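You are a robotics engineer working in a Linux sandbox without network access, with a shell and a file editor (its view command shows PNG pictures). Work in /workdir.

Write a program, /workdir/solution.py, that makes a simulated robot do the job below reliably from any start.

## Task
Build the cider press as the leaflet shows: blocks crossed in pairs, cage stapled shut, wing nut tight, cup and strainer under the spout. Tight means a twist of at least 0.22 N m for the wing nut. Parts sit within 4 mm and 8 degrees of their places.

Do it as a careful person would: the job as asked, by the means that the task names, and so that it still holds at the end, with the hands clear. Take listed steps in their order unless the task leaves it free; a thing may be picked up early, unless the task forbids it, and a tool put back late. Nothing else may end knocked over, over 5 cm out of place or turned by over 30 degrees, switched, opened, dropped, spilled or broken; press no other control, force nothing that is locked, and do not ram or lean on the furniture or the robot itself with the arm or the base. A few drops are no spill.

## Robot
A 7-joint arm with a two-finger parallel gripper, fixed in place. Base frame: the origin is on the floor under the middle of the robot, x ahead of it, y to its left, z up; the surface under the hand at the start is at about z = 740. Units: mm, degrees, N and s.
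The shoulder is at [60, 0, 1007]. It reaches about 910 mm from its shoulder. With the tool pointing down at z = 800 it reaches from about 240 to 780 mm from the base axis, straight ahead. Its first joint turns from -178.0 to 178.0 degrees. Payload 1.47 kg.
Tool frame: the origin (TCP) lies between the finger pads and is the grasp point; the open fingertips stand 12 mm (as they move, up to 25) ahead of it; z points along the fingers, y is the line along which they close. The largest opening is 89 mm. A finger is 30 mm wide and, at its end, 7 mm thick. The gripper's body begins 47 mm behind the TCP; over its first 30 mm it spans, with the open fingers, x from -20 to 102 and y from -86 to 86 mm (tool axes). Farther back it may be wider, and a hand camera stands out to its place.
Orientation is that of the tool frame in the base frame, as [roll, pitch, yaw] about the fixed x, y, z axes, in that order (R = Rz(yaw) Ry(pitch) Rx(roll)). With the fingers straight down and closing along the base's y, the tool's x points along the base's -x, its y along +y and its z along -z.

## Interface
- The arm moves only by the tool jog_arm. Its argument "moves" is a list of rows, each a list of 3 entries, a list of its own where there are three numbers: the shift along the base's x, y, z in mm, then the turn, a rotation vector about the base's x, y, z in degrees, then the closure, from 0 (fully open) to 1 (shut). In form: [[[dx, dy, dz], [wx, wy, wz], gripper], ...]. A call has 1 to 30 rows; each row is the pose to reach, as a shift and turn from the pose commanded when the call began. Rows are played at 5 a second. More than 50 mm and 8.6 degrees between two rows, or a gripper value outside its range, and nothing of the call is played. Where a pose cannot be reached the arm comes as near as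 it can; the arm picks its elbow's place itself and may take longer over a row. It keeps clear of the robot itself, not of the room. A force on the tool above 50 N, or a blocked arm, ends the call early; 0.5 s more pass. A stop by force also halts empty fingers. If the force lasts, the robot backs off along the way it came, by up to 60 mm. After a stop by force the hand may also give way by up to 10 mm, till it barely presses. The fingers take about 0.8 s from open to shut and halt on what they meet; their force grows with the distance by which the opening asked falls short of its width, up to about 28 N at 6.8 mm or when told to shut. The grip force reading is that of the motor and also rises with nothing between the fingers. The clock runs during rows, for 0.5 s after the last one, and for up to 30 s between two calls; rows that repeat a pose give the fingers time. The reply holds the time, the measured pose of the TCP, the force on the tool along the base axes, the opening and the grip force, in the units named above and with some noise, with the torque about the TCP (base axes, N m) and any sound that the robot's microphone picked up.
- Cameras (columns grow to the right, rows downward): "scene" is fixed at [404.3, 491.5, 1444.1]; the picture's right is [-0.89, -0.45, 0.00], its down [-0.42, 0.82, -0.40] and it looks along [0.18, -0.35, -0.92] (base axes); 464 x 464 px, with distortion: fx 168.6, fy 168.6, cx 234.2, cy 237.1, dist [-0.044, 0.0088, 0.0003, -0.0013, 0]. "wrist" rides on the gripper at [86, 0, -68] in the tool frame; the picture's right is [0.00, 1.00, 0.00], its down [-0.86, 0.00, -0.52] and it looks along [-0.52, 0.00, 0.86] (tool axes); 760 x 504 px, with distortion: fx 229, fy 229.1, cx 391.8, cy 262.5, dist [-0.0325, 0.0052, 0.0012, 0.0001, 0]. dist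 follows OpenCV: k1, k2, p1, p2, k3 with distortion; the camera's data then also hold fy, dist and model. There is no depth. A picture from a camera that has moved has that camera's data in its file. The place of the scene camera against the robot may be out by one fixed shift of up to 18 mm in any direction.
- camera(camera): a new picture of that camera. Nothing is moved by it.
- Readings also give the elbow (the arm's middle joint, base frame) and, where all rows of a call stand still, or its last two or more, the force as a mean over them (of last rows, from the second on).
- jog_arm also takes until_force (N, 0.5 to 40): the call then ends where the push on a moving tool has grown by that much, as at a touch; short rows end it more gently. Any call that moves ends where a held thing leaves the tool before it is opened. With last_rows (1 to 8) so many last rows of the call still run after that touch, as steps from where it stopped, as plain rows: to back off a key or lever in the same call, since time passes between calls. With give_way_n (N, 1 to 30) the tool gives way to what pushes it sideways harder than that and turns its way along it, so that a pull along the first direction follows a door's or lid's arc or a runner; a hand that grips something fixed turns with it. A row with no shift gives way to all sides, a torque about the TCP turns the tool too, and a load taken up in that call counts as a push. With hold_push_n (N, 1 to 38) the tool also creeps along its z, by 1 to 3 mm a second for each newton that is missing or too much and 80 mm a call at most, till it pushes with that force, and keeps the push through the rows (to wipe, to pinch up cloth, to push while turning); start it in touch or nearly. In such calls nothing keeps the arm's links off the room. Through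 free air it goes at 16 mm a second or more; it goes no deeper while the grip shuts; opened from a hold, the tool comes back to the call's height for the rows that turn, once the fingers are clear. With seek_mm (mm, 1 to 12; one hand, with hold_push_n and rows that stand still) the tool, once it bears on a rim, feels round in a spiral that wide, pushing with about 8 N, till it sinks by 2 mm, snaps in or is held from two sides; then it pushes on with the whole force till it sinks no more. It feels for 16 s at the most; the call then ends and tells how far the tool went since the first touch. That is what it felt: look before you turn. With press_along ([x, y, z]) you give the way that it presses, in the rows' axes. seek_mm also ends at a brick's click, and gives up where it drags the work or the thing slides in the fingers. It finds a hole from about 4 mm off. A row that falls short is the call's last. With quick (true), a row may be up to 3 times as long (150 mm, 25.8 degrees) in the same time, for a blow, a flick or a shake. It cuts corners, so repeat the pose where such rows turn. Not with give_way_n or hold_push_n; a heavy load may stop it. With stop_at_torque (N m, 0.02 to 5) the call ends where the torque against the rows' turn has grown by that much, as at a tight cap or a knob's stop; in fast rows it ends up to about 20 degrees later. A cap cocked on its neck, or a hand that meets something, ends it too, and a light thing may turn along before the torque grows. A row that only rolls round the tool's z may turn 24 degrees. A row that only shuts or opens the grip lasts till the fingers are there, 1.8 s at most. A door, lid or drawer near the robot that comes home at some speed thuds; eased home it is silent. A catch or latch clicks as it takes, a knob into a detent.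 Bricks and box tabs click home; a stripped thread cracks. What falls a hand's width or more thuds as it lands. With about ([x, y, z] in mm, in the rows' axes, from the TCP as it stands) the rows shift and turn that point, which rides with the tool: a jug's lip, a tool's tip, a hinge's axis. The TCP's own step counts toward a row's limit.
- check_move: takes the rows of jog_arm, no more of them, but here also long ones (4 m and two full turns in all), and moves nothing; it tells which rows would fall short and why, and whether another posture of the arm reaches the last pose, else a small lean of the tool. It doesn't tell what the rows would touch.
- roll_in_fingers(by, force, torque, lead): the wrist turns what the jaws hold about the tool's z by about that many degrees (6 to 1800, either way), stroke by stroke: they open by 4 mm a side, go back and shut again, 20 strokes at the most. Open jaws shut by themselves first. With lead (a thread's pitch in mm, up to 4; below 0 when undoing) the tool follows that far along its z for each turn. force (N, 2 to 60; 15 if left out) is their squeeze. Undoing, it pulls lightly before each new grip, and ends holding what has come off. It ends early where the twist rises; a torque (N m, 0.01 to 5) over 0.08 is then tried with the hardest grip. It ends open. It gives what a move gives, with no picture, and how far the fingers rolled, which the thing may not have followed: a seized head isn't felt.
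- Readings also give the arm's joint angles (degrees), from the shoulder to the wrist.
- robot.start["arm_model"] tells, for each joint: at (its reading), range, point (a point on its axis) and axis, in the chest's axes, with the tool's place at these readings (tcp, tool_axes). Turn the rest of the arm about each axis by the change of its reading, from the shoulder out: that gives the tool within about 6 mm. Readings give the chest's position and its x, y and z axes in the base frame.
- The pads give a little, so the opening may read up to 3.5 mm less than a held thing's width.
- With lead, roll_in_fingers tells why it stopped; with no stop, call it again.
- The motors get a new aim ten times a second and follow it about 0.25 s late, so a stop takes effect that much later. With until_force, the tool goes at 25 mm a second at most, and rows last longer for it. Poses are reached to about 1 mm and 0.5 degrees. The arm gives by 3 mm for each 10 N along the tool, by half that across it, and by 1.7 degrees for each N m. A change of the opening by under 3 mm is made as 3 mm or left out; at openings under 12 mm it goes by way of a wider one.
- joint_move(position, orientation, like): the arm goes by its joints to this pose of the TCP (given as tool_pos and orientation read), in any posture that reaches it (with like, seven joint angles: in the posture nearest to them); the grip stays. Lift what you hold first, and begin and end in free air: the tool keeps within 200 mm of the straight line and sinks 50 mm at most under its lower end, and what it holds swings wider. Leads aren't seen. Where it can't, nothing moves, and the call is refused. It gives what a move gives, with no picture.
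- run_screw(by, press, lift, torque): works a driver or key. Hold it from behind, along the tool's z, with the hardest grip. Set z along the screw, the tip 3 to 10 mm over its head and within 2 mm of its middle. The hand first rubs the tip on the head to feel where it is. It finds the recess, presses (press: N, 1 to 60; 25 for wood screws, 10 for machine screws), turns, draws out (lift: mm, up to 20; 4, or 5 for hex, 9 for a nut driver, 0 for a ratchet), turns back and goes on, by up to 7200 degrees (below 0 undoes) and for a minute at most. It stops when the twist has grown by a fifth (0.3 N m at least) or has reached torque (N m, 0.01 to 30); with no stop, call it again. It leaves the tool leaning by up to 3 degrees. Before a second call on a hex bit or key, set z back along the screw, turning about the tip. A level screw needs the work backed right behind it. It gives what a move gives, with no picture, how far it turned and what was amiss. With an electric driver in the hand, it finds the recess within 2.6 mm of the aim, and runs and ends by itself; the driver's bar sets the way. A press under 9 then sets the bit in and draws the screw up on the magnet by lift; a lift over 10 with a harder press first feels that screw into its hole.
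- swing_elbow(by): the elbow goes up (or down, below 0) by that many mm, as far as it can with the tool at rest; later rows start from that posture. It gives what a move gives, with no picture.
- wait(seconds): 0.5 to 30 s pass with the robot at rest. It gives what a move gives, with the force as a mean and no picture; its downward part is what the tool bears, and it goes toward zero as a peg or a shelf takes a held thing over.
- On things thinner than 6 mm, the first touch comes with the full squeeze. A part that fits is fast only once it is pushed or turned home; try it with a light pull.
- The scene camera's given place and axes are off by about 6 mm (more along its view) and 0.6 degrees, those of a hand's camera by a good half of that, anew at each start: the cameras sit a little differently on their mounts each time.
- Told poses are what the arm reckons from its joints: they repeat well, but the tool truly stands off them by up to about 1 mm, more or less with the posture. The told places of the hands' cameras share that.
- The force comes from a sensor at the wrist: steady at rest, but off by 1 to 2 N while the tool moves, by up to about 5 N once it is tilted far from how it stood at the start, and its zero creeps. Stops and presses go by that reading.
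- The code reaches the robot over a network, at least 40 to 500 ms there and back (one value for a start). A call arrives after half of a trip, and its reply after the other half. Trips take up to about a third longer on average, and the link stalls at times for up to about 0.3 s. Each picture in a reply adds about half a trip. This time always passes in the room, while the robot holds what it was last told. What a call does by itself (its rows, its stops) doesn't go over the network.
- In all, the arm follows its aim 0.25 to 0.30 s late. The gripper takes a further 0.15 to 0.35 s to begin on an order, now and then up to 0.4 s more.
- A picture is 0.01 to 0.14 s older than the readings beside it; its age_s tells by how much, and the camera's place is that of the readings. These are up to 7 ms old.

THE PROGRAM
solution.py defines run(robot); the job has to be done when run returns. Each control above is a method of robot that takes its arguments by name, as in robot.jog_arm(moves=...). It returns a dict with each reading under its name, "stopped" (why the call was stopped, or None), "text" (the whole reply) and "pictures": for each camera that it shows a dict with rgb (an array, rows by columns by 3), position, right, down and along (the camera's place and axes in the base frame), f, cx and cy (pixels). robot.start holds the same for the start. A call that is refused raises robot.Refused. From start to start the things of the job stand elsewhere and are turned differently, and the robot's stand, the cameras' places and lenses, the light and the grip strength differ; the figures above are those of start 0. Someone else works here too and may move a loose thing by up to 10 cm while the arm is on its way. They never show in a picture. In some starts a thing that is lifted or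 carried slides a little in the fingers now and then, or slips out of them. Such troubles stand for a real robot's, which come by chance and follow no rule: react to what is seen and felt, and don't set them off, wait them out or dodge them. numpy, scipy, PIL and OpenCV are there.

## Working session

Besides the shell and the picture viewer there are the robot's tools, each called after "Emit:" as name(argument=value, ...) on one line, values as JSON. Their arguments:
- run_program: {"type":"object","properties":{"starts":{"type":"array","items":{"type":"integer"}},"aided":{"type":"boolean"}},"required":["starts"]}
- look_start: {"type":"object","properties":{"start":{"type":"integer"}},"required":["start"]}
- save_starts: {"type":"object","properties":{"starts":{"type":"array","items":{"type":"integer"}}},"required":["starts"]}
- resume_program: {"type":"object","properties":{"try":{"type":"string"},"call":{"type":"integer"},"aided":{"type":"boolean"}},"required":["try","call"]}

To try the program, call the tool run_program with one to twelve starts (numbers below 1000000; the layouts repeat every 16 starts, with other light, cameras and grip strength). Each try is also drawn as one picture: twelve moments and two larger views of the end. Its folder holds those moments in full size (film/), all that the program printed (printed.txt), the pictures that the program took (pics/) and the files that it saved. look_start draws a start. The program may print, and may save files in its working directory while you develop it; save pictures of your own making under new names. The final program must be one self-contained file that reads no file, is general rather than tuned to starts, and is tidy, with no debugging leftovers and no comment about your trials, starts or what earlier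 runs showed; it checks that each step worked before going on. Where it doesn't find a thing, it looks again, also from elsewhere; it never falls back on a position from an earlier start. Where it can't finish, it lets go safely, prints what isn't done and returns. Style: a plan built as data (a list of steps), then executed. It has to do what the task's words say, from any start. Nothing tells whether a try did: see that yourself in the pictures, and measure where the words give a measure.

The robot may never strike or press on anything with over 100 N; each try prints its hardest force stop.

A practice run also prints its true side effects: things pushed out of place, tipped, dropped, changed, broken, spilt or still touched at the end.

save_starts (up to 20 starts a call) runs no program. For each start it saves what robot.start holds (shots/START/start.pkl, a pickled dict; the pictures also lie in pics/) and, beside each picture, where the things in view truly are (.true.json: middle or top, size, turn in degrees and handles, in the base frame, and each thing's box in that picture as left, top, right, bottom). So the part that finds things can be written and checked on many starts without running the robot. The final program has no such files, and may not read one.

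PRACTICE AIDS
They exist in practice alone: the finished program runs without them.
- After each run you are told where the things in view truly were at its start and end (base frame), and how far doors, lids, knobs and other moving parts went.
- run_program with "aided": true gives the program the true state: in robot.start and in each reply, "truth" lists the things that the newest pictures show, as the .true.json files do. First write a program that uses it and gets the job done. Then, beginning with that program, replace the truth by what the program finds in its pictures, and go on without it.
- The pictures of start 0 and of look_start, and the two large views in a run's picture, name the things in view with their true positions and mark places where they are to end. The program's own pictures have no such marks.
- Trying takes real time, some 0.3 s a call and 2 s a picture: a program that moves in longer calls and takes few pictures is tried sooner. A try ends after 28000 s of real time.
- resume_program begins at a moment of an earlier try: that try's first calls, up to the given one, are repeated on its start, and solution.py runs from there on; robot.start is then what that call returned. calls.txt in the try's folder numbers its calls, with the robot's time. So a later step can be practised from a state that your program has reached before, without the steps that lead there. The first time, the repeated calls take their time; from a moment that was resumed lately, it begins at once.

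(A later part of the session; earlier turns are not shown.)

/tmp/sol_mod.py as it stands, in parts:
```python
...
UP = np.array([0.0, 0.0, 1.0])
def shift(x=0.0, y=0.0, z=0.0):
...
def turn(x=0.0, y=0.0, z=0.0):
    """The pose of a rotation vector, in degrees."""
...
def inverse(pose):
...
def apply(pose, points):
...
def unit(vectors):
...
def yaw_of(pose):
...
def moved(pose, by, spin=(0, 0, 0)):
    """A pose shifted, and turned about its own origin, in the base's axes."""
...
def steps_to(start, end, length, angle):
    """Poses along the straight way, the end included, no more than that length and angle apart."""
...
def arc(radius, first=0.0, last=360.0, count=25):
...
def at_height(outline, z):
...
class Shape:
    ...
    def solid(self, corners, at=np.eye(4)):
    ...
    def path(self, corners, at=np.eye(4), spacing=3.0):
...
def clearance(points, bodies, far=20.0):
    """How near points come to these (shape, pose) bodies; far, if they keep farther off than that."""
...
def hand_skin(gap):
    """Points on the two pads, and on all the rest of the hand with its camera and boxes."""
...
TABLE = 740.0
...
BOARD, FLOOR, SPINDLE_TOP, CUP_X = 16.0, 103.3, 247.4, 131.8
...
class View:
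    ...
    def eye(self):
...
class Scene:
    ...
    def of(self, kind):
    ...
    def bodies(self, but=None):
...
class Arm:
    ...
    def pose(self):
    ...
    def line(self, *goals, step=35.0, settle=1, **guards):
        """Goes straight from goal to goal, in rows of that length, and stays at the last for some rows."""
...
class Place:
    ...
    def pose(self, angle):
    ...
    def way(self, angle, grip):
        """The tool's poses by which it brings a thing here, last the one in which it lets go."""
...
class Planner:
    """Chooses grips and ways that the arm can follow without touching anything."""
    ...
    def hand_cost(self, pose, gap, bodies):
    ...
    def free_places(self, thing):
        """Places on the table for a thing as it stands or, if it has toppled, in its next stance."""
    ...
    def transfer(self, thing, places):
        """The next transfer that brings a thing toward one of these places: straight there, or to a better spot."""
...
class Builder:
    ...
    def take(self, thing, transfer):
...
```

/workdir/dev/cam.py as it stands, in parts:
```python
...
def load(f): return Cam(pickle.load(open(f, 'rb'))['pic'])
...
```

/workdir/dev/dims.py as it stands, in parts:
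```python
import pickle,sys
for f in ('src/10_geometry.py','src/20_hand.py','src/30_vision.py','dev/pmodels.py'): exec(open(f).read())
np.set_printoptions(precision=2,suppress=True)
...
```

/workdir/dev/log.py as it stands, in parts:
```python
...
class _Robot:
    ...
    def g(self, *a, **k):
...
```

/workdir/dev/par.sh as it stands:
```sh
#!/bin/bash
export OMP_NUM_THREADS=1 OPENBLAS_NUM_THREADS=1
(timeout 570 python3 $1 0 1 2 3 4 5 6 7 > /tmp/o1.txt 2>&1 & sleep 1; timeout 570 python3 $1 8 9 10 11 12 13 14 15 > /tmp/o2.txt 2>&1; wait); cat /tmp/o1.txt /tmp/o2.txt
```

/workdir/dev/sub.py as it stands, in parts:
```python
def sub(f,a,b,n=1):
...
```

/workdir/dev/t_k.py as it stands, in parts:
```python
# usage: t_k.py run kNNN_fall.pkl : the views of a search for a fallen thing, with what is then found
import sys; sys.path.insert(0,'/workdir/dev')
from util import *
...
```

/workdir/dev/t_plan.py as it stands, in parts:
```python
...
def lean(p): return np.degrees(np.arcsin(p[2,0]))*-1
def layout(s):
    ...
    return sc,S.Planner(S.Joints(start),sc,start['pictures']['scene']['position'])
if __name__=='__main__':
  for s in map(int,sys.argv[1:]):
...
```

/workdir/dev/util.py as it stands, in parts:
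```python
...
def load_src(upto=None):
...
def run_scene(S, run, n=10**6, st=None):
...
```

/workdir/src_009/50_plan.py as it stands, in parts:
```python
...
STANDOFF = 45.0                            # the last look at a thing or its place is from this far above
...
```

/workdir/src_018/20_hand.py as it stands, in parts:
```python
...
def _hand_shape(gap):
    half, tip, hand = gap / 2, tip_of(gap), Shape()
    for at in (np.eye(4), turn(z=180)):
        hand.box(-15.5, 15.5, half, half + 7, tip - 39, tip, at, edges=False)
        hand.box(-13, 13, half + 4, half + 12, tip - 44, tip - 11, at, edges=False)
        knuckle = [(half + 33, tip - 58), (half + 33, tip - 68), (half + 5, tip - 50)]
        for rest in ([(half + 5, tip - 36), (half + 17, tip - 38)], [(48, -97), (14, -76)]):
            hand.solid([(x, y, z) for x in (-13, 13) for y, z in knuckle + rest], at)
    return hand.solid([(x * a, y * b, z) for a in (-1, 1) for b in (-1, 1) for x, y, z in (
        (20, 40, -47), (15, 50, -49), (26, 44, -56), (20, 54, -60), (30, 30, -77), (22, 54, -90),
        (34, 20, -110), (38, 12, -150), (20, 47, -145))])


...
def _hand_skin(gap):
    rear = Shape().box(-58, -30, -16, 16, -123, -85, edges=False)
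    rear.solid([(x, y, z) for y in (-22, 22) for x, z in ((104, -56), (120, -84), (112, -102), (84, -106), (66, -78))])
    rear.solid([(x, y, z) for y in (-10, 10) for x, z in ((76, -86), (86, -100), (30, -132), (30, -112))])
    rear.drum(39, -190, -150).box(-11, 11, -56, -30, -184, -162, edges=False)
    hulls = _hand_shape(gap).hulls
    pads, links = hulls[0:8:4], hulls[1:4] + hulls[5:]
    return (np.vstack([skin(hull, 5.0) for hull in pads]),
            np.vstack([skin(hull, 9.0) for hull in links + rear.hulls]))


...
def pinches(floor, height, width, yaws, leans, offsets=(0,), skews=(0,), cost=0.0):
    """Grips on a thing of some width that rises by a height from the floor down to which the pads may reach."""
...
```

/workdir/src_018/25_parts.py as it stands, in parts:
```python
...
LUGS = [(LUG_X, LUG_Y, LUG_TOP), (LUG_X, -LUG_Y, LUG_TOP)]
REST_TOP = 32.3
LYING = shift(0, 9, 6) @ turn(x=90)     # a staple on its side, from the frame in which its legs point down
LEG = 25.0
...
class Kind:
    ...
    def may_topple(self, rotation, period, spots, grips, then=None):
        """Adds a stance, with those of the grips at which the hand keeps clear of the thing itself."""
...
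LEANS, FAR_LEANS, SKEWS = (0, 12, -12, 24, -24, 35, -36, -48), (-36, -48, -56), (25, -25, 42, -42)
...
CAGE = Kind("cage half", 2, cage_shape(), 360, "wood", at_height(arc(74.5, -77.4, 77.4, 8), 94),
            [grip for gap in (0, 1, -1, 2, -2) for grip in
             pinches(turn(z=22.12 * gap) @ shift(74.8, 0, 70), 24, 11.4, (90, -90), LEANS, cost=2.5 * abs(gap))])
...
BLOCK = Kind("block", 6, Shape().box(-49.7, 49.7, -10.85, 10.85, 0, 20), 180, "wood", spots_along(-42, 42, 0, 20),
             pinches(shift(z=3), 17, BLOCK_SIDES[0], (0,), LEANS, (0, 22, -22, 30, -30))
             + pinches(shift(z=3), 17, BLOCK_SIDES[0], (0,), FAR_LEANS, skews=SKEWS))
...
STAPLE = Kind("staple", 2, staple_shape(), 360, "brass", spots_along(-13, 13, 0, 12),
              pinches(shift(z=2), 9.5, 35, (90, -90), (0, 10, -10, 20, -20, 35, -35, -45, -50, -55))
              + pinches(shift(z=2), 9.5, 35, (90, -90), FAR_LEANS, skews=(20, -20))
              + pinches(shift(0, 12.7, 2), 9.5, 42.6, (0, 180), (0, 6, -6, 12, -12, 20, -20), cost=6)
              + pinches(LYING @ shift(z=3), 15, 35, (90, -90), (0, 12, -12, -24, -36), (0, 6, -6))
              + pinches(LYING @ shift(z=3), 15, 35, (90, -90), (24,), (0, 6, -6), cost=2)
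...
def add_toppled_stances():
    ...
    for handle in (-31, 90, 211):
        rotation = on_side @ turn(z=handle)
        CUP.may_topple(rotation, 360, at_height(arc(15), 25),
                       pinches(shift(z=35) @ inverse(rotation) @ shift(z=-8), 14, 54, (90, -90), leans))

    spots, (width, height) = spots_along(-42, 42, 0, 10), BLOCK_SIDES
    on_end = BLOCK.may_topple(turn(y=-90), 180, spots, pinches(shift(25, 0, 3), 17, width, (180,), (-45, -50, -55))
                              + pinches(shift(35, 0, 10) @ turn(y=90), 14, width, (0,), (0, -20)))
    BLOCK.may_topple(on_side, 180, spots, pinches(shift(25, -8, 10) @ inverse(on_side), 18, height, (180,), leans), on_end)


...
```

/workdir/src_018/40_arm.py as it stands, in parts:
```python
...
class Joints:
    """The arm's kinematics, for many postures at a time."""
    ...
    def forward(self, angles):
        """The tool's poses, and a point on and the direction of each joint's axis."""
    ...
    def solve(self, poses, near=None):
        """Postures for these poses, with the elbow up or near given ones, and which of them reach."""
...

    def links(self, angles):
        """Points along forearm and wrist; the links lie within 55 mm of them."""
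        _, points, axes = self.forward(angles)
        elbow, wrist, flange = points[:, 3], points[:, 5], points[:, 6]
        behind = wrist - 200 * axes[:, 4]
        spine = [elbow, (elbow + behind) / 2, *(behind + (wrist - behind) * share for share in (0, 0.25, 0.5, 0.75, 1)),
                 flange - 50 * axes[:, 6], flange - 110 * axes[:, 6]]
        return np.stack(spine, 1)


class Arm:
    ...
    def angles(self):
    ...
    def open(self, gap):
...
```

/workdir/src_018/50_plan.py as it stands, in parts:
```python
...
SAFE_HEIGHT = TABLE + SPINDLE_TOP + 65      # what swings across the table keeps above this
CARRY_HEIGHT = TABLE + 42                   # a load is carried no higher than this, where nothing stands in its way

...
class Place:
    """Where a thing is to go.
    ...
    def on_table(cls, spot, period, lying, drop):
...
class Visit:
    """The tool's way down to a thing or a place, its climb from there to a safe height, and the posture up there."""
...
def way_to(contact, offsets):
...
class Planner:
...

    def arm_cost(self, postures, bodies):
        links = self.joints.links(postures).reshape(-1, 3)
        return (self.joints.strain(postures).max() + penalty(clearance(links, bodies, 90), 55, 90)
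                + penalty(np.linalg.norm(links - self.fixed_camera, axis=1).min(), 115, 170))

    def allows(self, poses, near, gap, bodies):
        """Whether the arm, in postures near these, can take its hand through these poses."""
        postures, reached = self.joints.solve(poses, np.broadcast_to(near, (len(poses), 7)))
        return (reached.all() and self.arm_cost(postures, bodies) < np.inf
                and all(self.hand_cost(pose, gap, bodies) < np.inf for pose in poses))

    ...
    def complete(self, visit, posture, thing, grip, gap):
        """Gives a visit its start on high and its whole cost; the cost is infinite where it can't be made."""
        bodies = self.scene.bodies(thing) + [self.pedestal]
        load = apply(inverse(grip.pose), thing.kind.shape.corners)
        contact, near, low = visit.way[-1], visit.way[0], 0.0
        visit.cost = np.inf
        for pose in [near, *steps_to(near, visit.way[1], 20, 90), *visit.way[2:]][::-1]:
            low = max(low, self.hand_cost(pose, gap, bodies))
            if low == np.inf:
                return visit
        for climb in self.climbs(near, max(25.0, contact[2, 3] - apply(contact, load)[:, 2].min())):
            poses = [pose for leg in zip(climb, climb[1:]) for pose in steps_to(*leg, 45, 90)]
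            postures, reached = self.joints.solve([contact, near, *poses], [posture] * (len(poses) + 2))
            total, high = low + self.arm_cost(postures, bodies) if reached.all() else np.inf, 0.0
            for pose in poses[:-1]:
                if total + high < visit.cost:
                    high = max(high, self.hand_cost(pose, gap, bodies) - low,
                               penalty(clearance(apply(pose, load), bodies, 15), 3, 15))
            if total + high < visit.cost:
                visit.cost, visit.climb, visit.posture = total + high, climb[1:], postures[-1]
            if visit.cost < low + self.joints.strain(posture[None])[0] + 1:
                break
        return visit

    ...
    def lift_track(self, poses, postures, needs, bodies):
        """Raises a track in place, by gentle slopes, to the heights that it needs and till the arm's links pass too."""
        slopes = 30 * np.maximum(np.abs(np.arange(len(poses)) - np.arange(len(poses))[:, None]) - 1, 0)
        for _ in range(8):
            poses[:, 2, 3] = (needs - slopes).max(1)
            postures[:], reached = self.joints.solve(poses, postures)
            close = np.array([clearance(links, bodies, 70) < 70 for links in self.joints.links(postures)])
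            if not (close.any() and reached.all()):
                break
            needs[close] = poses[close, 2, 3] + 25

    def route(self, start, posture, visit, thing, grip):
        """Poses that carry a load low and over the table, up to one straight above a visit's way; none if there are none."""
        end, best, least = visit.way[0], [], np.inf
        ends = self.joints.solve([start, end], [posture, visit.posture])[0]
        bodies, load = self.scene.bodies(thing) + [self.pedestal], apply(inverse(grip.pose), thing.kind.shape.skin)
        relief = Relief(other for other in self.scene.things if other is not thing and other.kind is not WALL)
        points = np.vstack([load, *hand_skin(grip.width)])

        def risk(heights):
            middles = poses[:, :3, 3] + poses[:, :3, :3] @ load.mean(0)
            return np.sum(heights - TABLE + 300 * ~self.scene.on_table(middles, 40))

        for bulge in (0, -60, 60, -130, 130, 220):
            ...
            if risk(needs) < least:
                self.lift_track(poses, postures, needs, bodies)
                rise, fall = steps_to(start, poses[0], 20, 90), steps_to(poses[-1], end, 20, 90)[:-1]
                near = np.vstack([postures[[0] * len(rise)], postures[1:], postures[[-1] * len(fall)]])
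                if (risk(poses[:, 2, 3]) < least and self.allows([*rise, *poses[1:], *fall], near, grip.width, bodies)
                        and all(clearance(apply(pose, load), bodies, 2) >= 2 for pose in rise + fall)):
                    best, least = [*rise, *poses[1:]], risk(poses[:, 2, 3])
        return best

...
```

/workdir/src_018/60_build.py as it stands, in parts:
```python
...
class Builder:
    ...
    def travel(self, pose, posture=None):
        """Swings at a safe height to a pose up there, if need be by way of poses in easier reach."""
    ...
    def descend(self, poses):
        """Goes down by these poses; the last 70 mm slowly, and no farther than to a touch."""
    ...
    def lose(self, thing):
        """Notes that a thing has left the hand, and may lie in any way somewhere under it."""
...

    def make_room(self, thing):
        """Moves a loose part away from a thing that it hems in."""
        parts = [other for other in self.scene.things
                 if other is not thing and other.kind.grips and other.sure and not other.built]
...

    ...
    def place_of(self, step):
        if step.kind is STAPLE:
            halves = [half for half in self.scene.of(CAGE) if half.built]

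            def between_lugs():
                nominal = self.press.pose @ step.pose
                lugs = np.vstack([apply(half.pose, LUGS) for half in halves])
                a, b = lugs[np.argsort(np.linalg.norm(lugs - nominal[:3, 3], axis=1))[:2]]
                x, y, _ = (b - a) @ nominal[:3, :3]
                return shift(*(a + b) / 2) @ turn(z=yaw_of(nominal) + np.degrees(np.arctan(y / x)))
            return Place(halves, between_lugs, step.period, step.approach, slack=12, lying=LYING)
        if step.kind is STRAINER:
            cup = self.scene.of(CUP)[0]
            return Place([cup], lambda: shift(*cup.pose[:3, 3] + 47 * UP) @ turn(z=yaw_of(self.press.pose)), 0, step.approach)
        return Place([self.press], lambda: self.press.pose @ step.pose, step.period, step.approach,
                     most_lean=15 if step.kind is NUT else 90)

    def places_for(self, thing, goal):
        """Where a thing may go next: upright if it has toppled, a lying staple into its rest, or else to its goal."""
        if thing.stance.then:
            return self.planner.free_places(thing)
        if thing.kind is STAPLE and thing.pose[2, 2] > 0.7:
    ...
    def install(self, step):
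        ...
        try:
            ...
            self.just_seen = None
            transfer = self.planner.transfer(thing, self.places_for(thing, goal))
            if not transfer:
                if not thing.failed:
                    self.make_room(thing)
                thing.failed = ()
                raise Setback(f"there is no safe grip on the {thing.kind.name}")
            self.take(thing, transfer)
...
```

```bash
cd /workdir; cp -r src src_019; cat > /tmp/p1.py <<'EOF'
import sys; sys.path.insert(0,'/workdir/dev')
from sub import sub
# hand: outer link
sub('src/20_hand.py','''            hand.solid([(x, y, z) for x in (-13, 13) for y, z in knuckle + rest], at)
''','''            hand.solid([(x, y, z) for x in (-13, 13) for y, z in knuckle + rest], at)
        hand.solid([(x, y, z) for x in (-8, 8) for y, z in ((-7, -5), (9, -5), (25, 42), (23, 52), (6, 62), (-7, 55))],
                   at @ shift(0, 35, -91) @ turn(x=-np.degrees(np.arcsin((half - 9) / 55))))
''')
sub('src/20_hand.py','pads, links = hulls[0:8:4], hulls[1:4] + hulls[5:]','pads, links = hulls[0:10:5], hulls[1:5] + hulls[6:]')
# arm: wrist housing and sway
sub('src/40_arm.py','''    def links(self, angles):
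        """Points along forearm and wrist; the links lie within 55 mm of them."""
        _, points, axes = self.forward(angles)
        elbow, wrist, flange = points[:, 3], points[:, 5], points[:, 6]
        behind = wrist - 200 * axes[:, 4]
        spine = [elbow, (elbow + behind) / 2, *(behind + (wrist - behind) * share for share in (0, 0.25, 0.5, 0.75, 1)),
                 flange - 50 * axes[:, 6], flange - 110 * axes[:, 6]]
        return np.stack(spine, 1)
''','''    def links(self, angles, swaying=False):
        """Points along forearm and wrist; the links lie within 55 mm of them.

        In a long run of rows the elbow sways, and the straighter the wrist, the farther it then goes round the tool.
        """
        _, points, axes = self.forward(angles)
        elbow, wrist, flange, tool = points[:, 3], points[:, 5], points[:, 6], axes[:, 6]
        behind, sway = wrist - 200 * axes[:, 4], np.interp(np.abs(angles[:, 5:6]), (20, 35, 60), (155, 50, 20))
        spine = [elbow, (elbow + behind) / 2, *np.linspace(behind, wrist, 5), flange - 50 * tool, flange - 110 * tool]
        for share in np.linspace(-1, 1, 7) if swaying else (0,):
            spin = Rotation.from_rotvec(share * sway * tool, degrees=True)
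            middle, aside = flange + spin.apply(wrist - flange), 30 * spin.apply(axes[:, 5])
            spine += [middle + aside, middle - aside, middle + (behind - wrist) / 3]
        return np.stack(spine, 1)
''')
sub('src/50_plan.py','''    def arm_cost(self, postures, bodies):
        links = self.joints.links(postures).reshape(-1, 3)''','''    def arm_cost(self, postures, bodies, swaying=False):
        links = self.joints.links(postures, swaying).reshape(-1, 3)''')
sub('src/50_plan.py','def allows(self, poses, near, gap, bodies):','def allows(self, poses, near, gap, bodies, swaying=False):')
sub('src/50_plan.py','return (reached.all() and self.arm_cost(postures, bodies) < np.inf','return (reached.all() and self.arm_cost(postures, bodies, swaying) < np.inf')
sub('src/50_plan.py','for links in self.joints.links(postures)])','for links in self.joints.links(postures, True)])')
sub('src/50_plan.py','''                rise, fall = steps_to(start, poses[0], 20, 90), steps_to(poses[-1], end, 20, 90)[:-1]
                near = np.vstack([postures[[0] * len(rise)], postures[1:], postures[[-1] * len(fall)]])
                if (risk(poses[:, 2, 3]) < least and self.allows([*rise, *poses[1:], *fall], near, grip.width, bodies)
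                        and all(clearance(apply(pose, load), bodies, 2) >= 2 for pose in rise + fall)):
''','''                rise, fall = steps_to(start, poses[0], 20, 90), steps_to(poses[-1], end, 20, 90)[:-1]
                whole = [*rise, *poses[1:], *fall, *visit.way]
                near = np.pad(postures, ((len(rise) - 1, len(fall) + len(visit.way)), (0, 0)), "edge")
                if (risk(poses[:, 2, 3]) < least and self.allows(whole, near, grip.width, bodies, swaying=True)
                        and all(clearance(apply(pose, load), bodies, 2) >= 2 for pose in rise + fall)):
''')
# staple grips
sub('src/25_parts.py','''              + pinches(shift(z=2), 9.5, 35, (90, -90), FAR_LEANS, skews=(20, -20))
              + pinches(shift(0, 12.7, 2), 9.5, 42.6, (0, 180), (0, 6, -6, 12, -12, 20, -20), cost=6)
''','''              + pinches(shift(z=2), 9.5, 16.8, (0, 180), (-36, -45, -55), cost=4)
              + pinches(shift(0, 12.7, 2), 9.5, 42.6, (0, 180), (0, 6, -6), cost=6)
''')
sub('src/25_parts.py','''    BLOCK.may_topple(on_side, 180, spots, pinches(shift(25, -8, 10) @ inverse(on_side), 18, height, (180,), leans), on_end)
''','''    floor = shift(25, -8, 10) @ inverse(on_side)
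    BLOCK.may_topple(on_side, 180, spots, pinches(floor, 18, height, (180,), leans)
                     + pinches(floor, 18, height, (0, 180), LEANS, (0, 12, -12), cost=3), on_end)
''')
# second cage half, staple yaw
sub('src/60_build.py','''        if step.kind is STAPLE:
            halves = [half for half in self.scene.of(CAGE) if half.built]

            def between_lugs():
                nominal = self.press.pose @ step.pose
                lugs = np.vstack([apply(half.pose, LUGS) for half in halves])
                a, b = lugs[np.argsort(np.linalg.norm(lugs - nominal[:3, 3], axis=1))[:2]]
                x, y, _ = (b - a) @ nominal[:3, :3]
                return shift(*(a + b) / 2) @ turn(z=yaw_of(nominal) + np.degrees(np.arctan(y / x)))
            return Place(halves, between_lugs, step.period, step.approach, slack=12, lying=LYING)
''','''        halves = [half for half in self.scene.of(CAGE) if half.built]

        def facing_its_mate():
            aside = (inverse(self.press.pose) @ halves[0].pose)[1, 3]
            return self.press.pose @ shift(y=np.clip(aside, -1.5, 1.5)) @ step.pose

        def between_lugs():
            nominal = self.press.pose @ step.pose
            lugs = np.vstack([apply(half.pose, LUGS) for half in halves])
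            a, b = lugs[np.argsort(np.linalg.norm(lugs - nominal[:3, 3], axis=1))[:2]]
            x, y, _ = (b - a) @ nominal[:3, :3]
            askew = np.degrees(np.arctan(y / x))
            return shift(*(a + b) / 2) @ turn(z=yaw_of(nominal) + askew - np.clip(askew, -LUG_PLAY, LUG_PLAY))

        if step.kind is CAGE and halves:
            return Place([self.press, *halves], facing_its_mate, step.period, step.approach)
        if step.kind is STAPLE:
            return Place(halves, between_lugs, step.period, step.approach, slack=12, lying=LYING)
''')
sub('src/25_parts.py','''REST_TOP = 32.3
''','''LUG_PLAY = 2.0      # degrees by which a staple may easily be turned in its holes
REST_TOP = 32.3
''')
EOF
python3 /tmp/p1.py; cat > dev/t_32.py <<'EOF'
import sys; sys.path.insert(0,'/workdir/dev')
from util import *
S=load_src(); np.set_printoptions(precision=0,suppress=True,linewidth=190)
st=pickle.load(open('/workdir/shots/0/start.pkl','rb')); J=S.Joints(st); sc=run_scene(S,'019_start32',400)
q=np.array([[43.6,27.1,-15.3,122.4,21.6,-11.7,29.5]]); T,P,A=J.forward(q)
print('real',S.clearance(J.links(q)[0],sc.bodies(),200))
q2,ok=J.solve(T); print(q2,ok,S.clearance(J.links(q2)[0],sc.bodies(),200),S.clearance(J.links(q2,True)[0],sc.bodies(),200))
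print([len(s.grips) for k in S.KINDS for s in k.stances])
EOF
python3 dev/t_32.py; grep -nE 'STEP|take|SETBACK|LOSE|found|room' runs/019_start33/log.txt | sed -n '8,40p' | cut -c1-170; ls runs/019_start33/*.pkl | tr '\n' ' '
```

```text
real 53.09108363062796
[[ 37.  31.  -1. 104. 106. -13. -55.]] [ True] 74.70718479595757 52.90171011364589
[0, 0, 80, 52, 52, 52, 52, 52, 6, 104, 0, 8, 128, 12, 12, 12, 52, 5, 54, 8, 16, 22, 12, 12, 12, 12, 76]
56:[101] STEP block 1 t=223 real=526
57:[103]  take block [519.6 146.9 739.9] -18 lean 12 -> 12 skew 0 w 22 cost 1.6 
71:[123] STEP block 2 t=263 real=593
72:[125]  take block [277.  412.4 740.1] 1 lean 12 -> 12 skew 0 w 22 cost 1.4 
79:[134] SETBACK in skim : it slipped out of the fingers
80:[134]  LOSE block [302.1 109.1 858.8] t=287
81:[142]   found block [299.8  77.6 750.8] stance 2 up [ 0. 10.  0.] 
82:[142]  take block [297.   87.2 750.8] 17 lean 35 -> 35 skew 0 w 20 cost 3.0 RELAY
86:[149] SETBACK in grasp : the fingers met something
87:[152]   found block [300.2  78.3 751.4] stance 2 up [ 0. 10. -0.] 
88:[152] SETBACK in install : there is no safe grip on the block
89:[154]  take block [295.4 508.7 740.2] -2 lean 12 -> 12 skew 0 w 22 cost 1.4 
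104:[175] STEP block 3 t=367 real=755
105:[177]  take block [482.7 366.8 739.8] -26 lean 12 -> 12 skew 0 w 22 cost 1.3 
120:[198] STEP block 4 t=407 real=823
121:[200]  take block [707.  160.6 740.6] 14 lean -12 -> -12 skew 0 w 22 cost 3.9 
135:[220] STEP block 5 t=446 real=886
136:[222]  take block [705.9 310.4 740.6] -3 lean -12 -> -12 skew 0 w 22 cost 1.4 
151:[241] STEP block 6 t=488 real=955
152:[243]   found block [300.6  78.2 751.4] stance 2 up [ 0. 10. -0.] 
153:[243]  take block [297.9  87.8 751.4] 16 lean 35 -> 35 skew 0 w 20 cost 3.2 RELAY
157:[250] SETBACK in grasp : the fingers met something
158:[253]   found block [300.5  78.3 752. ] stance 2 up [ 0.1 10.  -0. ] 
159:[253] SETBACK in install : there is no safe grip on the block
160:[255]   found block [300.6  78.2 752. ] stance 2 up [ 0.1 10.  -0. ] 
161:[255]  take block [297.7  87.8 752. ] 17 lean 35 -> 35 skew 0 w 20 cost 3.5 RELAY
165:[262] SETBACK in grasp : the fingers met something
166:[265]   found block [300.7  78.3 752.7] stance 2 up [ 0.1 10.  -0. ] 
167:[265] SETBACK in install : there is no safe grip on the block
168:[267]   found block [300.4  78.4 752.7] stance 2 up [ 0.1 10.  -0. ] 
169:[267]  take block [297.6  88.  752.7] 16 lean 34 -> 35 skew 0 w 20 cost 3.2 RELAY
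173:[274] SETBACK in grasp : the fingers met something
174:[277]   found block [300.9  78.6 753.1] stance 2 up [ 0.1 10.  -0. ] 
runs/019_start33/k142_fall.pkl runs/019_start33/k272_loc.pkl runs/019_start33/k284_loc.pkl runs/019_start33/k301_upd.pkl runs/019_start33/k308_loc.pkl runs/019_start33/k313_upd.pkl runs/019_start33/k320_loc.pkl runs/019_start33/state000.pkl runs/019_start33/state028.pkl runs/019_start33/state050.pkl runs/019_start33/state075.pkl runs/019_start33/state101.pkl runs/019_start33/state123.pkl runs/019_start33/state175.pkl runs/019_start33/state198.pkl runs/019_start33/state220.pkl runs/019_start33/state241.pkl runs/019_start33/state_end.pkl 
```

```bash
cd /workdir; bash dev/par.sh dev/t_plan.py
```

```text
0 25s dra:2[18 188/267] m1:3[38 46/268] m2:3[19 172/267] b1:1[39 112/267] b2:1[26 44/267] b3:1[22 44/267] b4:1[25 47/267] b5:2[24 94/267] b6:2[27 58/267] c1:4[32 123/218] c2:4[18 172/218] r:8[22 44/53] s1:1[20 56/216] r*:0[32 42/104] r:5[47 119/188] s2:0[24 104/217] pre:0[20 171/267] was:0[24 77/270] win:0[20 135/267] cup:0[8 86/131] str:0[29 52/125]
1 24s dra:2[14 246/267] m1:3[36 42/267] m2:5[42 44/268] b1:1[16 123/267] b2:1[25 78/267] b3:1[27 42/267] b4:1[22 78/267] b5:1[20 117/268] b6:1[21 113/267] c1:3[17 134/145] c2:4[36 52/144] r*:0[43 44/111] r:5[58 65/121] s1:1[20 52/217] r*:0[56 46/115] r:5[58 65/121] s2:1[34 52/267] pre:0[26 77/267] was:0[26 53/270] win:2[31 42/267] cup*:2[35 195/225] cup:0[39 42/131] str:0[11 46/131]
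2 27s dra:2[18 187/266] m1:3[14 159/266] m2*:8[30 44/46] m2:3[23 149/267] b1:1[34 97/266] b2:1[33 44/266] b3:1[18 69/266] b4:1[21 138/266] b5:1[26 61/267] b6:1[29 42/266] c1:3[21 218/266] c2:4[32 58/144] r:12[24 44/53] s1:0[20 57/216] r*:0[19 42/45] r:6[39 51/120] s2:0[23 127/218] pre:0[20 171/266] was:0[26 53/269] win:0[25 66/266] cup*:9[24 42/45] cup:0[22 42/131] str:0[8 84/124]
3 16s dra:2[21 143/266] m1:3[34 45/267] m2*:0[20 42/44] m2:3[23 158/267] b1:1[27 44/266] b2:1[23 123/266] b3:1[26 42/266] b4:2[27 44/266] b5:2[26 112/266] b6:1[27 43/266] c1:3[31 112/144] c2:3[26 58/144] r*:0[17 42/45] r:5[39 43/52] s1:1[20 51/216] r:7[23 44/52] s2:0[24 106/216] pre:0[20 163/266] was:0[27 57/269] win:0[21 126/266] cup:0[10 44/131] str:0[13 44/124]
4 20s dra:2[14 246/267] m1:3[25 55/267] m2:3[27 50/267] b1:1[33 42/267] b2:1[32 43/267] b3:1[22 44/267] b4:1[27 44/267] b5:1[22 143/268] b6:4[20 114/267] c1:3[27 113/145] c2:8[34 42/137] r:8[23 43/53] s1:1[34 49/217] r:6[37 43/53] s2:0[23 97/217] pre:0[19 178/267] was:0[18 175/270] win:0[29 52/267] cup:2[35 42/132] str:0[17 48/131]
5 40s dra:2[15 205/266] m1:4[34 51/267] m2:3[21 146/267] b1:1[31 47/266] b2:1[18 161/266] b3:1[22 44/266] b4:1[27 45/267] b5:1[33 43/267] b6:1[24 111/267] c1:3[13 144/144] c2*:4[29 86/146] c2:3[31 73/218] r:6[48 43/75] s1:3[20 74/216] r*:7[40 43/101] r:4[37 51/93] s2:5[39 214/268] pre:0[17 208/266] was:0[18 144/270] win*:3[13 42/44] win:0[16 198/266] cup:0[7 71/131] str:1[20 193/218]
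6 16s dra:2[15 229/266] m1:3[21 73/266] m2:3[34 114/267] b1:1[32 49/266] b2:1[19 161/266] b3:1[26 43/266] b4:1[23 114/267] b5:1[19 114/267] b6:1[36 44/266] c1:5[31 42/218] c2:4[8 133/137] s1:6[HIGH] s2:NONE pre:0[18 201/266] was:0[25 53/269] wing nut missing cup:0[18 42/132] str:0[11 52/131]
7 31s dra:2[18 188/267] m1:3[37 42/268] m2*:10[35 44/47] m2:3[24 88/267] b1:3[17 133/267] b2:1[18 160/267] b3:1[25 44/267] b4:2[28 43/268] b5:1[27 113/268] b6:1[27 44/267] c1:3[19 219/267] c2:3[19 134/145] r:7[28 44/52] s1:1[20 55/217] r*:0[6 44/45] r:5[27 43/53] s2:0[24 106/217] pre:0[18 202/267] was:0[26 61/270] win:0[25 67/267] cup*:2[23 166/243] cup:0[45 42/132] str:0[11 70/125]
8 23s dra:2[21 137/267] m1:4[35 44/268] m2:3[21 116/267] b1:1[25 113/267] b2:1[33 68/267] b3:1[21 113/267] b4:1[29 113/267] b5:1[33 97/268] b6:1[24 76/267] c1:3[9 105/137] c2:3[26 124/137] r*:0[35 42/45] r:4[58 57/123] s1:1[34 51/217] r*:0[47 49/110] r:4[58 44/140] s2:1[34 52/267] pre:0[19 178/267] was:0[25 58/270] win:0[21 123/267] cup:0[33 42/131] str:0[6 95/131]
9 22s dra:2[18 241/267] m1:3[18 119/267] m2:3[22 131/267] b1:1[21 111/267] b2:1[33 42/267] b3:1[16 88/267] b4:1[22 92/267] b5:1[28 44/267] b6*:7[34 44/45] b6:1[27 43/267] c1:4[35 157/219] c2:3[15 217/253] r:6[21 44/53] s1:1[34 71/217] r*:0[52 42/86] r:4[44 43/84] s2:0[23 96/217] pre:1[26 83/267] was:0[19 151/270] win:2[14 209/267] cup:0[16 42/131] str:0[22 42/124]
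10 27s dra:2[18 191/266] m1:3[34 114/268] m2:3[35 109/267] b1:1[34 108/267] b2:1[25 124/266] b3:1[25 44/267] b4:1[24 113/267] b5*:7[17 42/44] b5:1[20 123/266] b6:2[28 87/266] c1:3[7 133/137] c2:3[16 173/218] r:10[40 43/52] s1:1[20 52/216] r*:0[41 61/189] r:7[41 44/156] s2:0[23 91/216] pre:0[18 201/266] was:0[23 99/270] win:0[29 52/266] cup:12[57 216/240] str:6[9 121/131]
11 17s dra:2[20 158/267] m1:3[34 133/267] m2:3[22 115/266] b1:1[24 112/267] b2:1[32 98/268] b3:2[25 44/267] b4:1[22 123/267] b5:1[26 112/267] b6:5[36 108/267] c1:3[9 133/137] c2:3[21 133/144] r*:0[48 42/74] r:4[42 43/79] s1:1[34 51/217] r*:0[39 42/73] r:4[44 131/196] s2:0[23 95/216] pre:0[15 218/266] was:0[24 88/270] win:4[26 59/267] cup:2[43 42/132] str:0[21 52/131]
12 36s dra:2[17 203/266] m1:3[18 111/267] m2:3[24 88/266] b1:1[28 43/267] b2:1[33 71/267] b3:1[17 89/266] b4:2[28 43/266] b5:1[18 130/267] b6:2[27 44/266] c1:3[31 218/266] c2*:8[25 72/194] c2:3[22 217/266] r:4[28 44/56] s1:2[20 64/216] r*:10[39 42/153] r:3[47 68/186] s2:2[23 98/216] pre:2[30 74/266] was:0[24 84/269] win:0[30 43/266] cup:0[32 42/131] str:0[9 71/124]
13 31s dra:2[18 188/267] m1:3[18 89/267] m2*:0[23 42/44] m2:3[25 134/267] b1:1[22 118/267] b2:1[34 47/267] b3:1[16 123/267] b4:1[25 46/267] b5*:6[13 43/44] b5:1[24 58/267] block 6 missing c1:3[34 94/138] c2:8[22 173/215] r:6[42 43/53] s1:1[20 52/217] r*:0[44 42/119] r:5[42 44/78] s2:0[24 112/217] pre:0[21 157/267] was:0[26 77/270] win:0[28 72/267] cup:6[25 42/132] str:0[13 44/125]
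14 31s dra:2[15 232/267] m1:3[37 45/268] m2:3[34 98/267] b1:1[31 44/267] b2:1[27 46/267] b3:1[27 42/267] b4:1[29 44/267] b5:1[16 155/267] b6:1[23 52/267] c1:3[32 135/219] c2:3[22 87/138] r*:0[42 44/70] r:5[58 43/68] s1:1[20 52/217] r:6[22 45/54] s2:1[34 52/267] pre:0[22 142/267] was:0[25 61/270] win:0[29 45/267] cup*:7[29 207/287] cup:0[31 42/132] str:0[14 44/132]
15 24s dra:2[27 134/267] m1:3[18 101/267] m2:3[20 157/268] b1:1[34 42/267] b2:1[37 42/267] b3:1[24 43/267] b4:1[26 44/267] b5:1[23 91/267] b6:6[23 44/267] c1:4[34 113/218] c2:3[19 178/218] r*:1[25 42/93] r:4[40 111/202] s1:1[34 52/217] r*:0[51 52/105] r:4[42 53/121] s2:0[23 96/216] pre:0[19 178/267] was:0[23 69/270] win:2[26 55/267] cup:1[40 42/131] str:0[13 45/124]
```

```bash
cd /workdir; cat > dev/t_33.py <<'EOF'
import sys; sys.path.insert(0,'/workdir/dev')
from util import *
S=load_src(); np.set_printoptions(precision=0,suppress=True,linewidth=190)
start=pickle.load(open('/workdir/shots/1/start.pkl','rb')); sc=run_scene(S,'019_start33',200)
pl=S.Planner(S.Joints(start),sc,start['pictures']['scene']['position'])
th=[t for t in sc.of(S.BLOCK) if t.stance.then][0]; print(th.middle, S.inverse(sc.things[0].pose)@th.pose)
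tr=pl.transfer(th,pl.free_places(th)); print(tr and (tr.cost,tr.grip.cost,tr.take.way[-1]*[100,100,100,1],tr.place.lying))
EOF
python3 dev/t_33.py
cat > dev/t_mc.py <<'EOF'
"""fallen things at random near the press: how often is there no transfer?"""
import sys; sys.path.insert(0,'/workdir/dev')
from t_plan import *
def cases(s,n):
    rng=np.random.default_rng(s); sc,pl=layout(s); press=sc.of(S.PRESS)[0].pose
    steps=[st for st in S.PLAN if st.action=='install']
    for k in sorted(rng.choice(len(steps),n)):
        for st in steps[:k]:
            if sum(t.built for t in sc.of(st.kind))<sum(x.kind is st.kind for x in steps[:k]):
                idx=sum(t.built for t in sc.of(st.kind)); x=[x for x in steps if x.kind is st.kind][idx]
                th=[t for t in sc.of(st.kind) if not t.built]
                if th: th[0].built=True; th[0].pose=press@x.pose@(S.inverse(S.LYING) if st.kind is S.STAPLE else np.eye(4))
        st=steps[k]; th=[t for t in sc.of(st.kind) if not t.built]
        if not th: continue
        th=th[0]; old=th.pose
        while True:
            stance=st.kind.stances[0] if rng.random()<0.5 else st.kind.stances[rng.integers(len(st.kind.stances))]
            p=press@S.shift(rng.uniform(-230,290),rng.uniform(-220,220),0)@S.turn(z=rng.uniform(0,360))@stance.pose
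            pts=S.apply(p,st.kind.shape.skin)
            if S.clearance(pts,sc.bodies(th))>0.5 and np.hypot(p[0,3]-60,p[1,3])>230: break
        th.pose=p; th.falls=1
        if stance.then: places=pl.free_places(th)
        elif st.kind is S.STAPLE:
            r=sc.of(S.REST)[0]; places=[S.Place([r],lambda x=x:r.pose@S.shift(x,0,S.REST_TOP)@S.turn(z=90),180,((0,0,23),),drop=14,lying=S.LYING,most_lean=58) for x in(24,-24)]
        else: places=[S.Place([sc.of(S.PRESS)[0]],lambda:press@st.pose,st.period,st.approach,most_lean=15 if st.kind is S.NUT else 90)]
        yield sc,pl,th,places,S.clearance(pts,[sc.of(S.PRESS)[0].body],200),S.clearance(pts,[t.body for t in sc.things if t is not th and not t.built],200)
        th.pose=old
if __name__=='__main__':
  for s in map(int,sys.argv[1:]):
    if s==6: continue
    out=[]
    for sc,pl,th,places,a,b in cases(s,10):
        tr=pl.transfer(th,places)
        out.append('%s%d/%d/%d:%s'%(th.kind.name[:3],th.kind.stances.index(th.stance),a,b,'%.0f'%tr.cost if tr else 'NONE'))
    print(s,*out,flush=True)
EOF
bash dev/par.sh dev/t_mc.py
```

```text
[300.  78. 751.] [[  -0.    0.    1. -148.]
 [   1.   -0.    0. -112.]
 [   0.    1.   -0.   11.]
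 [   0.    0.    0.    1.]]
(np.float64(3.962036591751272), 3.8000000000000003, array([[ 88.,  28., -39., 269.],
       [ 25., -96., -11.,  69.],
       [-40.,  -0., -92., 772.],
       [  0.,   0.,   0.,   1.]]), array([[  1.,   0.,   0.,   0.],
       [  0.,   0.,   1., -11.],
       [  0.,  -1.,   0.,  10.],
       [  0.,   0.,   0.,   1.]]))
0 dra0/22/159:2 dra0/30/4:3 hal0/78/44:4 blo1/73/37:0 blo0/39/50:1 blo0/75/18:3 cag1/56/28:2 sta0/80/76:10 was0/9/69:NONE win0/77/35:1
1 dra0/2/73:2 hal0/11/18:4 blo0/78/17:NONE blo1/8/47:3 blo1/27/168:3 cag0/67/81:0 pre0/53/65:0 was0/68/200:5 str0/31/200:0 str0/43/104:0
2 hal0/56/101:4 hal0/26/4:9 blo1/50/23:6 blo0/50/125:1 blo0/30/44:2 blo0/59/103:1 blo0/53/122:1 cag0/72/158:4 was0/68/200:5 win4/19/126:4
3 dra0/32/25:2 hal0/54/74:5 hal0/16/56:4 blo0/51/11:6 blo0/34/62:1 blo0/63/28:7 cag0/30/200:4 was0/32/80:5 was0/41/200:5 win3/11/108:4
4 hal0/63/1:5 blo1/2/200:3 cag0/8/35:6 cag0/22/122:10 pre0/30/80:0 win2/49/200:2 cup0/5/153:2 cup0/10/200:1 str0/46/200:0 str0/46/200:0
5 dra0/18/25:2 dra0/44/26:2 blo2/23/8:4 blo0/51/10:2 cag0/2/19:7 sta0/25/125:1 sta0/42/25:0 was0/70/2:6 was0/63/200:5 str0/70/200:1
7 dra0/49/4:2 blo1/87/167:3 blo0/46/15:4 cag3/18/80:3 sta0/41/50:7 sta0/54/38:6 pre0/69/53:0 win3/11/200:1 cup0/67/62:0 str0/62/89:0
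8 blo1/40/108:NONE blo0/43/4:1 blo0/38/28:2 blo0/44/40:2 sta0/16/200:4 sta0/33/147:0 sta0/84/200:0 was0/88/200:5 win4/83/25:0 str0/87/130:0
9 hal0/19/94:NONE blo2/72/1:NONE blo1/68/55:3 cag0/17/200:3 sta0/55/32:0 sta0/58/27:0 sta0/65/158:1 pre0/55/200:0 win1/81/20:NONE str0/75/200:0
10 hal0/30/1:NONE blo1/86/67:3 blo0/30/74:1 cag0/4/71:3 cag3/58/145:1 pre0/48/88:0 was0/44/200:5 was0/71/182:5 was0/52/119:5 str0/77/200:0
11 dra0/25/81:2 hal0/19/13:3 hal0/41/91:6 hal0/20/147:4 blo0/16/57:2 blo2/73/17:4 cag5/28/14:3 cag4/9/200:4 sta0/18/200:0 was0/31/72:5
12 hal0/76/31:4 blo1/55/7:6 blo1/73/14:4 blo0/27/1:5 blo0/38/13:NONE blo0/28/200:4 cag0/48/10:3 sta0/40/200:7 str0/22/166:2 str0/18/200:1
13 hal0/71/38:3 hal0/18/2:3 blo0/14/46:NONE blo0/78/4:4 was0/51/120:5 was0/40/200:5 win0/66/200:1 win0/55/200:0 cup0/26/200:5 cup0/55/200:5
14 hal0/19/60:5 hal0/36/2:6 blo2/64/21:4 blo0/46/101:2 blo0/51/81:1 sta0/6/200:7 sta0/15/123:8 sta0/37/33:NONE was0/1/149:9 win0/64/85:0
15 dra0/31/36:2 blo0/62/31:2 blo0/57/89:1 blo0/66/23:3 blo0/31/0:4 cag5/11/128:NONE sta0/80/78:2 sta0/84/200:0 was0/76/94:5 cup0/40/59:0
```

```bash
cd /workdir; cat > /tmp/p2.py <<'EOF'
import sys; sys.path.insert(0,'/workdir/dev')
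from sub import sub
sub('src/50_plan.py','''        load = apply(inverse(grip.pose), thing.kind.shape.corners)
        contact, near, low''','''        load = apply(inverse(grip.pose), thing.kind.shape.corners) if thing else np.zeros((1, 3))
        contact, near, low''')
sub('src/50_plan.py','''CARRY_HEIGHT = TABLE + 42 ''','''SHOVE = 75.0                                # how far a thing is pushed at a time
CARRY_HEIGHT = TABLE + 42 ''')
open('/workdir/src/50_plan.py','a').write('''
    # shoves

    def free_pushes(self, thing):
        """The shifts by which a thing can slide over the table, those that lead to most room in easy reach first."""
        bodies, outside = self.scene.bodies(thing) + [self.pedestal], apply(thing.pose, thing.kind.shape.skin) + UP
        if thing.way_out or outside[:, 2].min() > TABLE + BOARD + 5:
            return []
        least = min(clearance(outside, bodies), 3) - 2

        def merit(push):
            reaches = np.linalg.norm((thing.middle + np.outer((1, 2, 3), push) - self.joints.shoulder)[:, :2], axis=1)
            return sum(clearance(outside + times * push, bodies, 90) for times in (1, 2, 3)) - sum(abs(reaches - 480)) / 4

        return [push for push in sorted(at_height(arc(SHOVE)[1:], 0), key=merit, reverse=True)
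                if self.scene.on_table(thing.middle + push, 60)
                and all(clearance(outside + share * push, bodies) > least for share in np.linspace(0, 1, 7))]

    def shove(self, thing):
        """A visit of the shut fingers to the side of a thing, and the shift by which they then push it; or None."""
        bodies, hand = self.scene.bodies(thing) + [self.pedestal], np.vstack(hand_skin(0))
        bottom = max(apply(thing.pose, thing.kind.shape.corners)[:, 2].min(), TABLE)
        for push in self.free_pushes(thing):
            floor = shift(*thing.middle[:2], bottom + 2.5) @ turn(z=np.degrees(np.arctan2(push[1], push[0])))
            grips = [grip for grip in pinches(floor, 10, 0, (0, 90, 180, 270), (0, 20, -20, 40, -40))
                     if grip.pose[:3, 2] @ unit(push) > -0.4]      # fingers that overhang it would wedge it down
            for grip, posture, reached in zip(grips, *self.joints.solve([grip.pose for grip in grips])):
                starts = (moved(grip.pose, -back * unit(push)) for back in range(0, 400, 4))
                start = next(pose for pose in starts if clearance(apply(pose, hand), [thing.body], 7) >= 7)
                if reached and self.allows(steps_to(start, moved(start, push), 15, 90), posture, 0, bodies):
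                    visit = self.complete(Visit(way_to(start, [STANDOFF * UP])), posture, None, grip, 0)
                    if visit.cost < 8:
                        return visit, push
        return None
''')
sub('src/60_build.py','''    def make_room(self, thing):
        """Moves a loose part away from a thing that it hems in."""
''','''    def shove(self, thing, visit, push):
        """Pushes a thing a little way over the table with the shut fingers."""
        self.travel(visit.climb[-1], visit.posture)
        self.arm.open(0)
        self.descend([visit.climb[0], *visit.way])
        self.arm.line(moved(visit.way[-1], push), step=5, until_force=8)
        self.lose(thing)
        self.arm.line(visit.way[-1], step=15, settle=0)

    def make_room(self, thing):
        """Pushes a thing that can't be gripped where it lies toward more room, or moves a part that hems it in."""
        shove = self.planner.shove(thing)
        if shove:
            return self.shove(thing, *shove)
''')
sub('src/60_build.py','''            transfer = self.planner.transfer(thing, self.places_for(thing, goal))
            if not transfer:
                if not thing.failed:
                    self.make_room(thing)
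                thing.failed = ()
                raise''','''            transfer = len(thing.failed) < 4 and self.planner.transfer(thing, self.places_for(thing, goal))
            if not transfer:
                thing.failed = ()
                self.make_room(thing)
                raise''')
EOF
python3 /tmp/p2.py; cat > dev/t_mc2.py <<'EOF'
import sys; sys.path.insert(0,'/workdir/dev')
from t_mc import *
for s in map(int,sys.argv[1:]):
    if s==6: continue
    out=[]
    for sc,pl,th,places,a,b in cases(s,24):
        if pl.transfer(th,places): continue
        o='%s%d/%d/%d r%d:'%(th.kind.name[:3],th.kind.stances.index(th.stance),a,b,np.hypot(th.middle[0]-60,th.middle[1]))
        for i in range(4):
            T=time.time(); sh=pl.shove(th)
            if not sh: o+='NOSHOVE(%d)'%len(pl.free_pushes(th)); break
            th.pose=S.moved(th.pose,sh[1]*0.9); o+='s%d(%.0fs)'%(lean(sh[0].way[-1]),time.time()-T)
            if pl.transfer(th,pl.free_places(th) if th.stance.then else places): o+='ok'; break
        out.append(o)
    print(s,*out,flush=True)
EOF
bash dev/par.sh dev/t_mc2.py
```

```text
0
1
2
3 blo1/53/5 r481:NOSHOVE(2)
4 blo1/73/131 r231:s-39(1s)ok blo2/24/3 r548:NOSHOVE(1) win4/4/149 r562:s0(0s)ok
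5 cag4/64/98 r330:s-20(1s)s0(0s)s0(0s)ok sta0/3/22 r589:s0(0s)ok
7 blo0/63/3 r554:NOSHOVE(4)
8 blo0/4/7 r377:NOSHOVE(3) blo1/7/169 r279:NOSHOVE(6) cag5/17/55 r399:s39(3s)s20(1s)ok sta0/1/200 r533:s20(0s)ok win1/27/104 r260:s0(0s)s-20(0s)s20(0s)ok
9
10 blo0/7/3 r559:NOSHOVE(11) cag4/24/149 r505:s0(1s)ok
11 cag5/2/200 r367:s39(7s)s20(7s)s0(1s)ok
12 blo0/1/28 r564:NOSHOVE(13) blo0/42/34 r733:NOSHOVE(10) cup2/44/109 r751:s20(1s)s-19(0s)s-39(0s)NOSHOVE(24)
13 blo0/7/6 r235:NOSHOVE(4) sta0/4/200 r305:s20(1s)ok
14 sta0/14/172 r338:s39(1s)ok
```

```bash
cd /workdir; cat > dev/t_mc3.py <<'EOF'
import sys; sys.path.insert(0,'/workdir/dev')
from t_mc import *
for s in map(int,sys.argv[1:]):
    for sc,pl,th,places,a,b in cases(s,24):
        if not ((s==12 and np.hypot(th.middle[0]-60,th.middle[1])>720) or (s==8 and th.kind is S.BLOCK and a<8)): continue
        if pl.transfer(th,places): continue
        print(s,th.kind.name,th.middle,'press frame',S.apply(S.inverse(sc.things[0].pose),th.middle),'yaw',S.yaw_of(th.pose),[ (t.kind.name,t.middle[:2]) for t in sc.things if t is not th and S.clearance(S.apply(th.pose,th.kind.shape.skin),[t.body],60)<60])
        bodies=sc.bodies(th)+[pl.pedestal]; hand=np.vstack(S.hand_skin(0))
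        for push in pl.free_pushes(th)[:8]:
            floor = S.shift(*th.middle[:2], 740 + 2.5) @ S.turn(z=np.degrees(np.arctan2(push[1], push[0])))
            grips = [g for g in S.pinches(floor, 10, 0, (0, 90, 180, 270), (0, 20, -20, 40, -40)) if g.pose[:3, 2] @ S.unit(push) > -0.4]
            o=''
            for grip, posture, reached in zip(grips, *pl.joints.solve([g.pose for g in grips])):
                starts = (S.moved(grip.pose, -back * S.unit(push)) for back in range(0, 400, 4))
                start = next(p for p in starts if S.clearance(S.apply(p, hand), [th.body], 7) >= 7)
                if not reached: o+=' R'
                elif pl.hand_cost(start,0,bodies)==np.inf: o+=' H'
                elif not pl.allows(S.steps_to(start, S.moved(start, push), 15, 90), posture, 0, bodies): o+=' A'
                else: o+=' %.0f'%pl.complete(S.Visit(S.way_to(start, [45 * S.UP])), posture, None, grip, 0).cost
            print('  ',push,o)
EOF
python3 dev/t_mc3.py 8 12
```

```text
8 block [429.  81. 750.] press frame [-142.  -29.   10.] yaw -160.54404800501317 [('press', array([459., -92.])), ('cage half', array([532., 130.]))]
   [72. 19.  0.]  H H H H H H H H H R R R R H H H H H
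   [75. -0.  0.]  A A A A A A H A H R A R R H H A H A
   [-75.   0.   0.]  R H R R H H H H H H H H H H H H H H
8 block [334. -52. 789.] press frame [  -9. -125.   50.] yaw 2.3746969993802423 [('press', array([459., -92.])), ('drain disc', array([459., -61.])), ('half-moon board', array([459., -27.])), ('half-moon board', array([459., -94.]))]
   [-38. -65.   0.]  H H H H H H H H H H H H H H H R H R
   [-37.  65.   0.]  H H H H H H H H R H H H H H H H H H
   [-19.  72.   0.]  H H H H H H R H R H H H H H H H H H
   [ 0. 75.  0.]  A A H H R H R R R H H H H H H H H R
   [-19. -72.   0.]  H A H H H H R H R H H H H R R R R R
   [ -0. -75.   0.]  A A H A H H H H R H H H A R H R R R
12 block [742. 271. 749.] press frame [223. 157.  10.] yaw -82.18963900376644 [('press', array([495., 296.])), ('leaflet', array([981., 270.])), ('cage half', array([652., 216.]))]
   [-19. -72.   0.]  R H R R R R H R H R R H R R H R H R
   [-19.  72.   0.]  R R R R R R R R R R R R R R R H R H
   [ 0. 75.  0.]  R R A A R H R H R R H R H R R H R H
   [ 19. -72.   0.]  R R R R R R A R H R R R R R R R R R
   [-53.  53.   0.]  R H R R R A R H R R R A R R R A R H
   [-37.  65.   0.]  R R R R R R R R R R R R R R R A R H
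   [ -0. -75.   0.]  R A R R R R A R H R R A R R A R H R
   [ 38. -65.   0.]  R R R R R R H R H R R R R R R R R R
12 cup [759. 276. 777.] press frame [232. 173.  38.] yaw 34.19995018973984 [('press', array([495., 296.])), ('leaflet', array([981., 270.]))]
   [-19. -72.   0.]  R H R R R R H R H R R H R R H R H R
   [-38. -65.   0.]  R H R R R R H R H R R H R R H R H R
   [-53. -53.   0.]  R H R R R R R R H R R H R R H R H R
   [-37.  65.   0.]  R R R R R R R A R R R R R R R A R A
   [-53.  53.   0.]  R A R R R 1 R A R R R R R R R 0 R A
   [ -0. -75.   0.]  R R R R R R H R H R R R R R H R H R
   [-65. -38.   0.]  R R R R R R R R R R R H R R R R R R
   [-65.  37.   0.]  R A R R R inf R 2 R R R A R R R inf R 1
```

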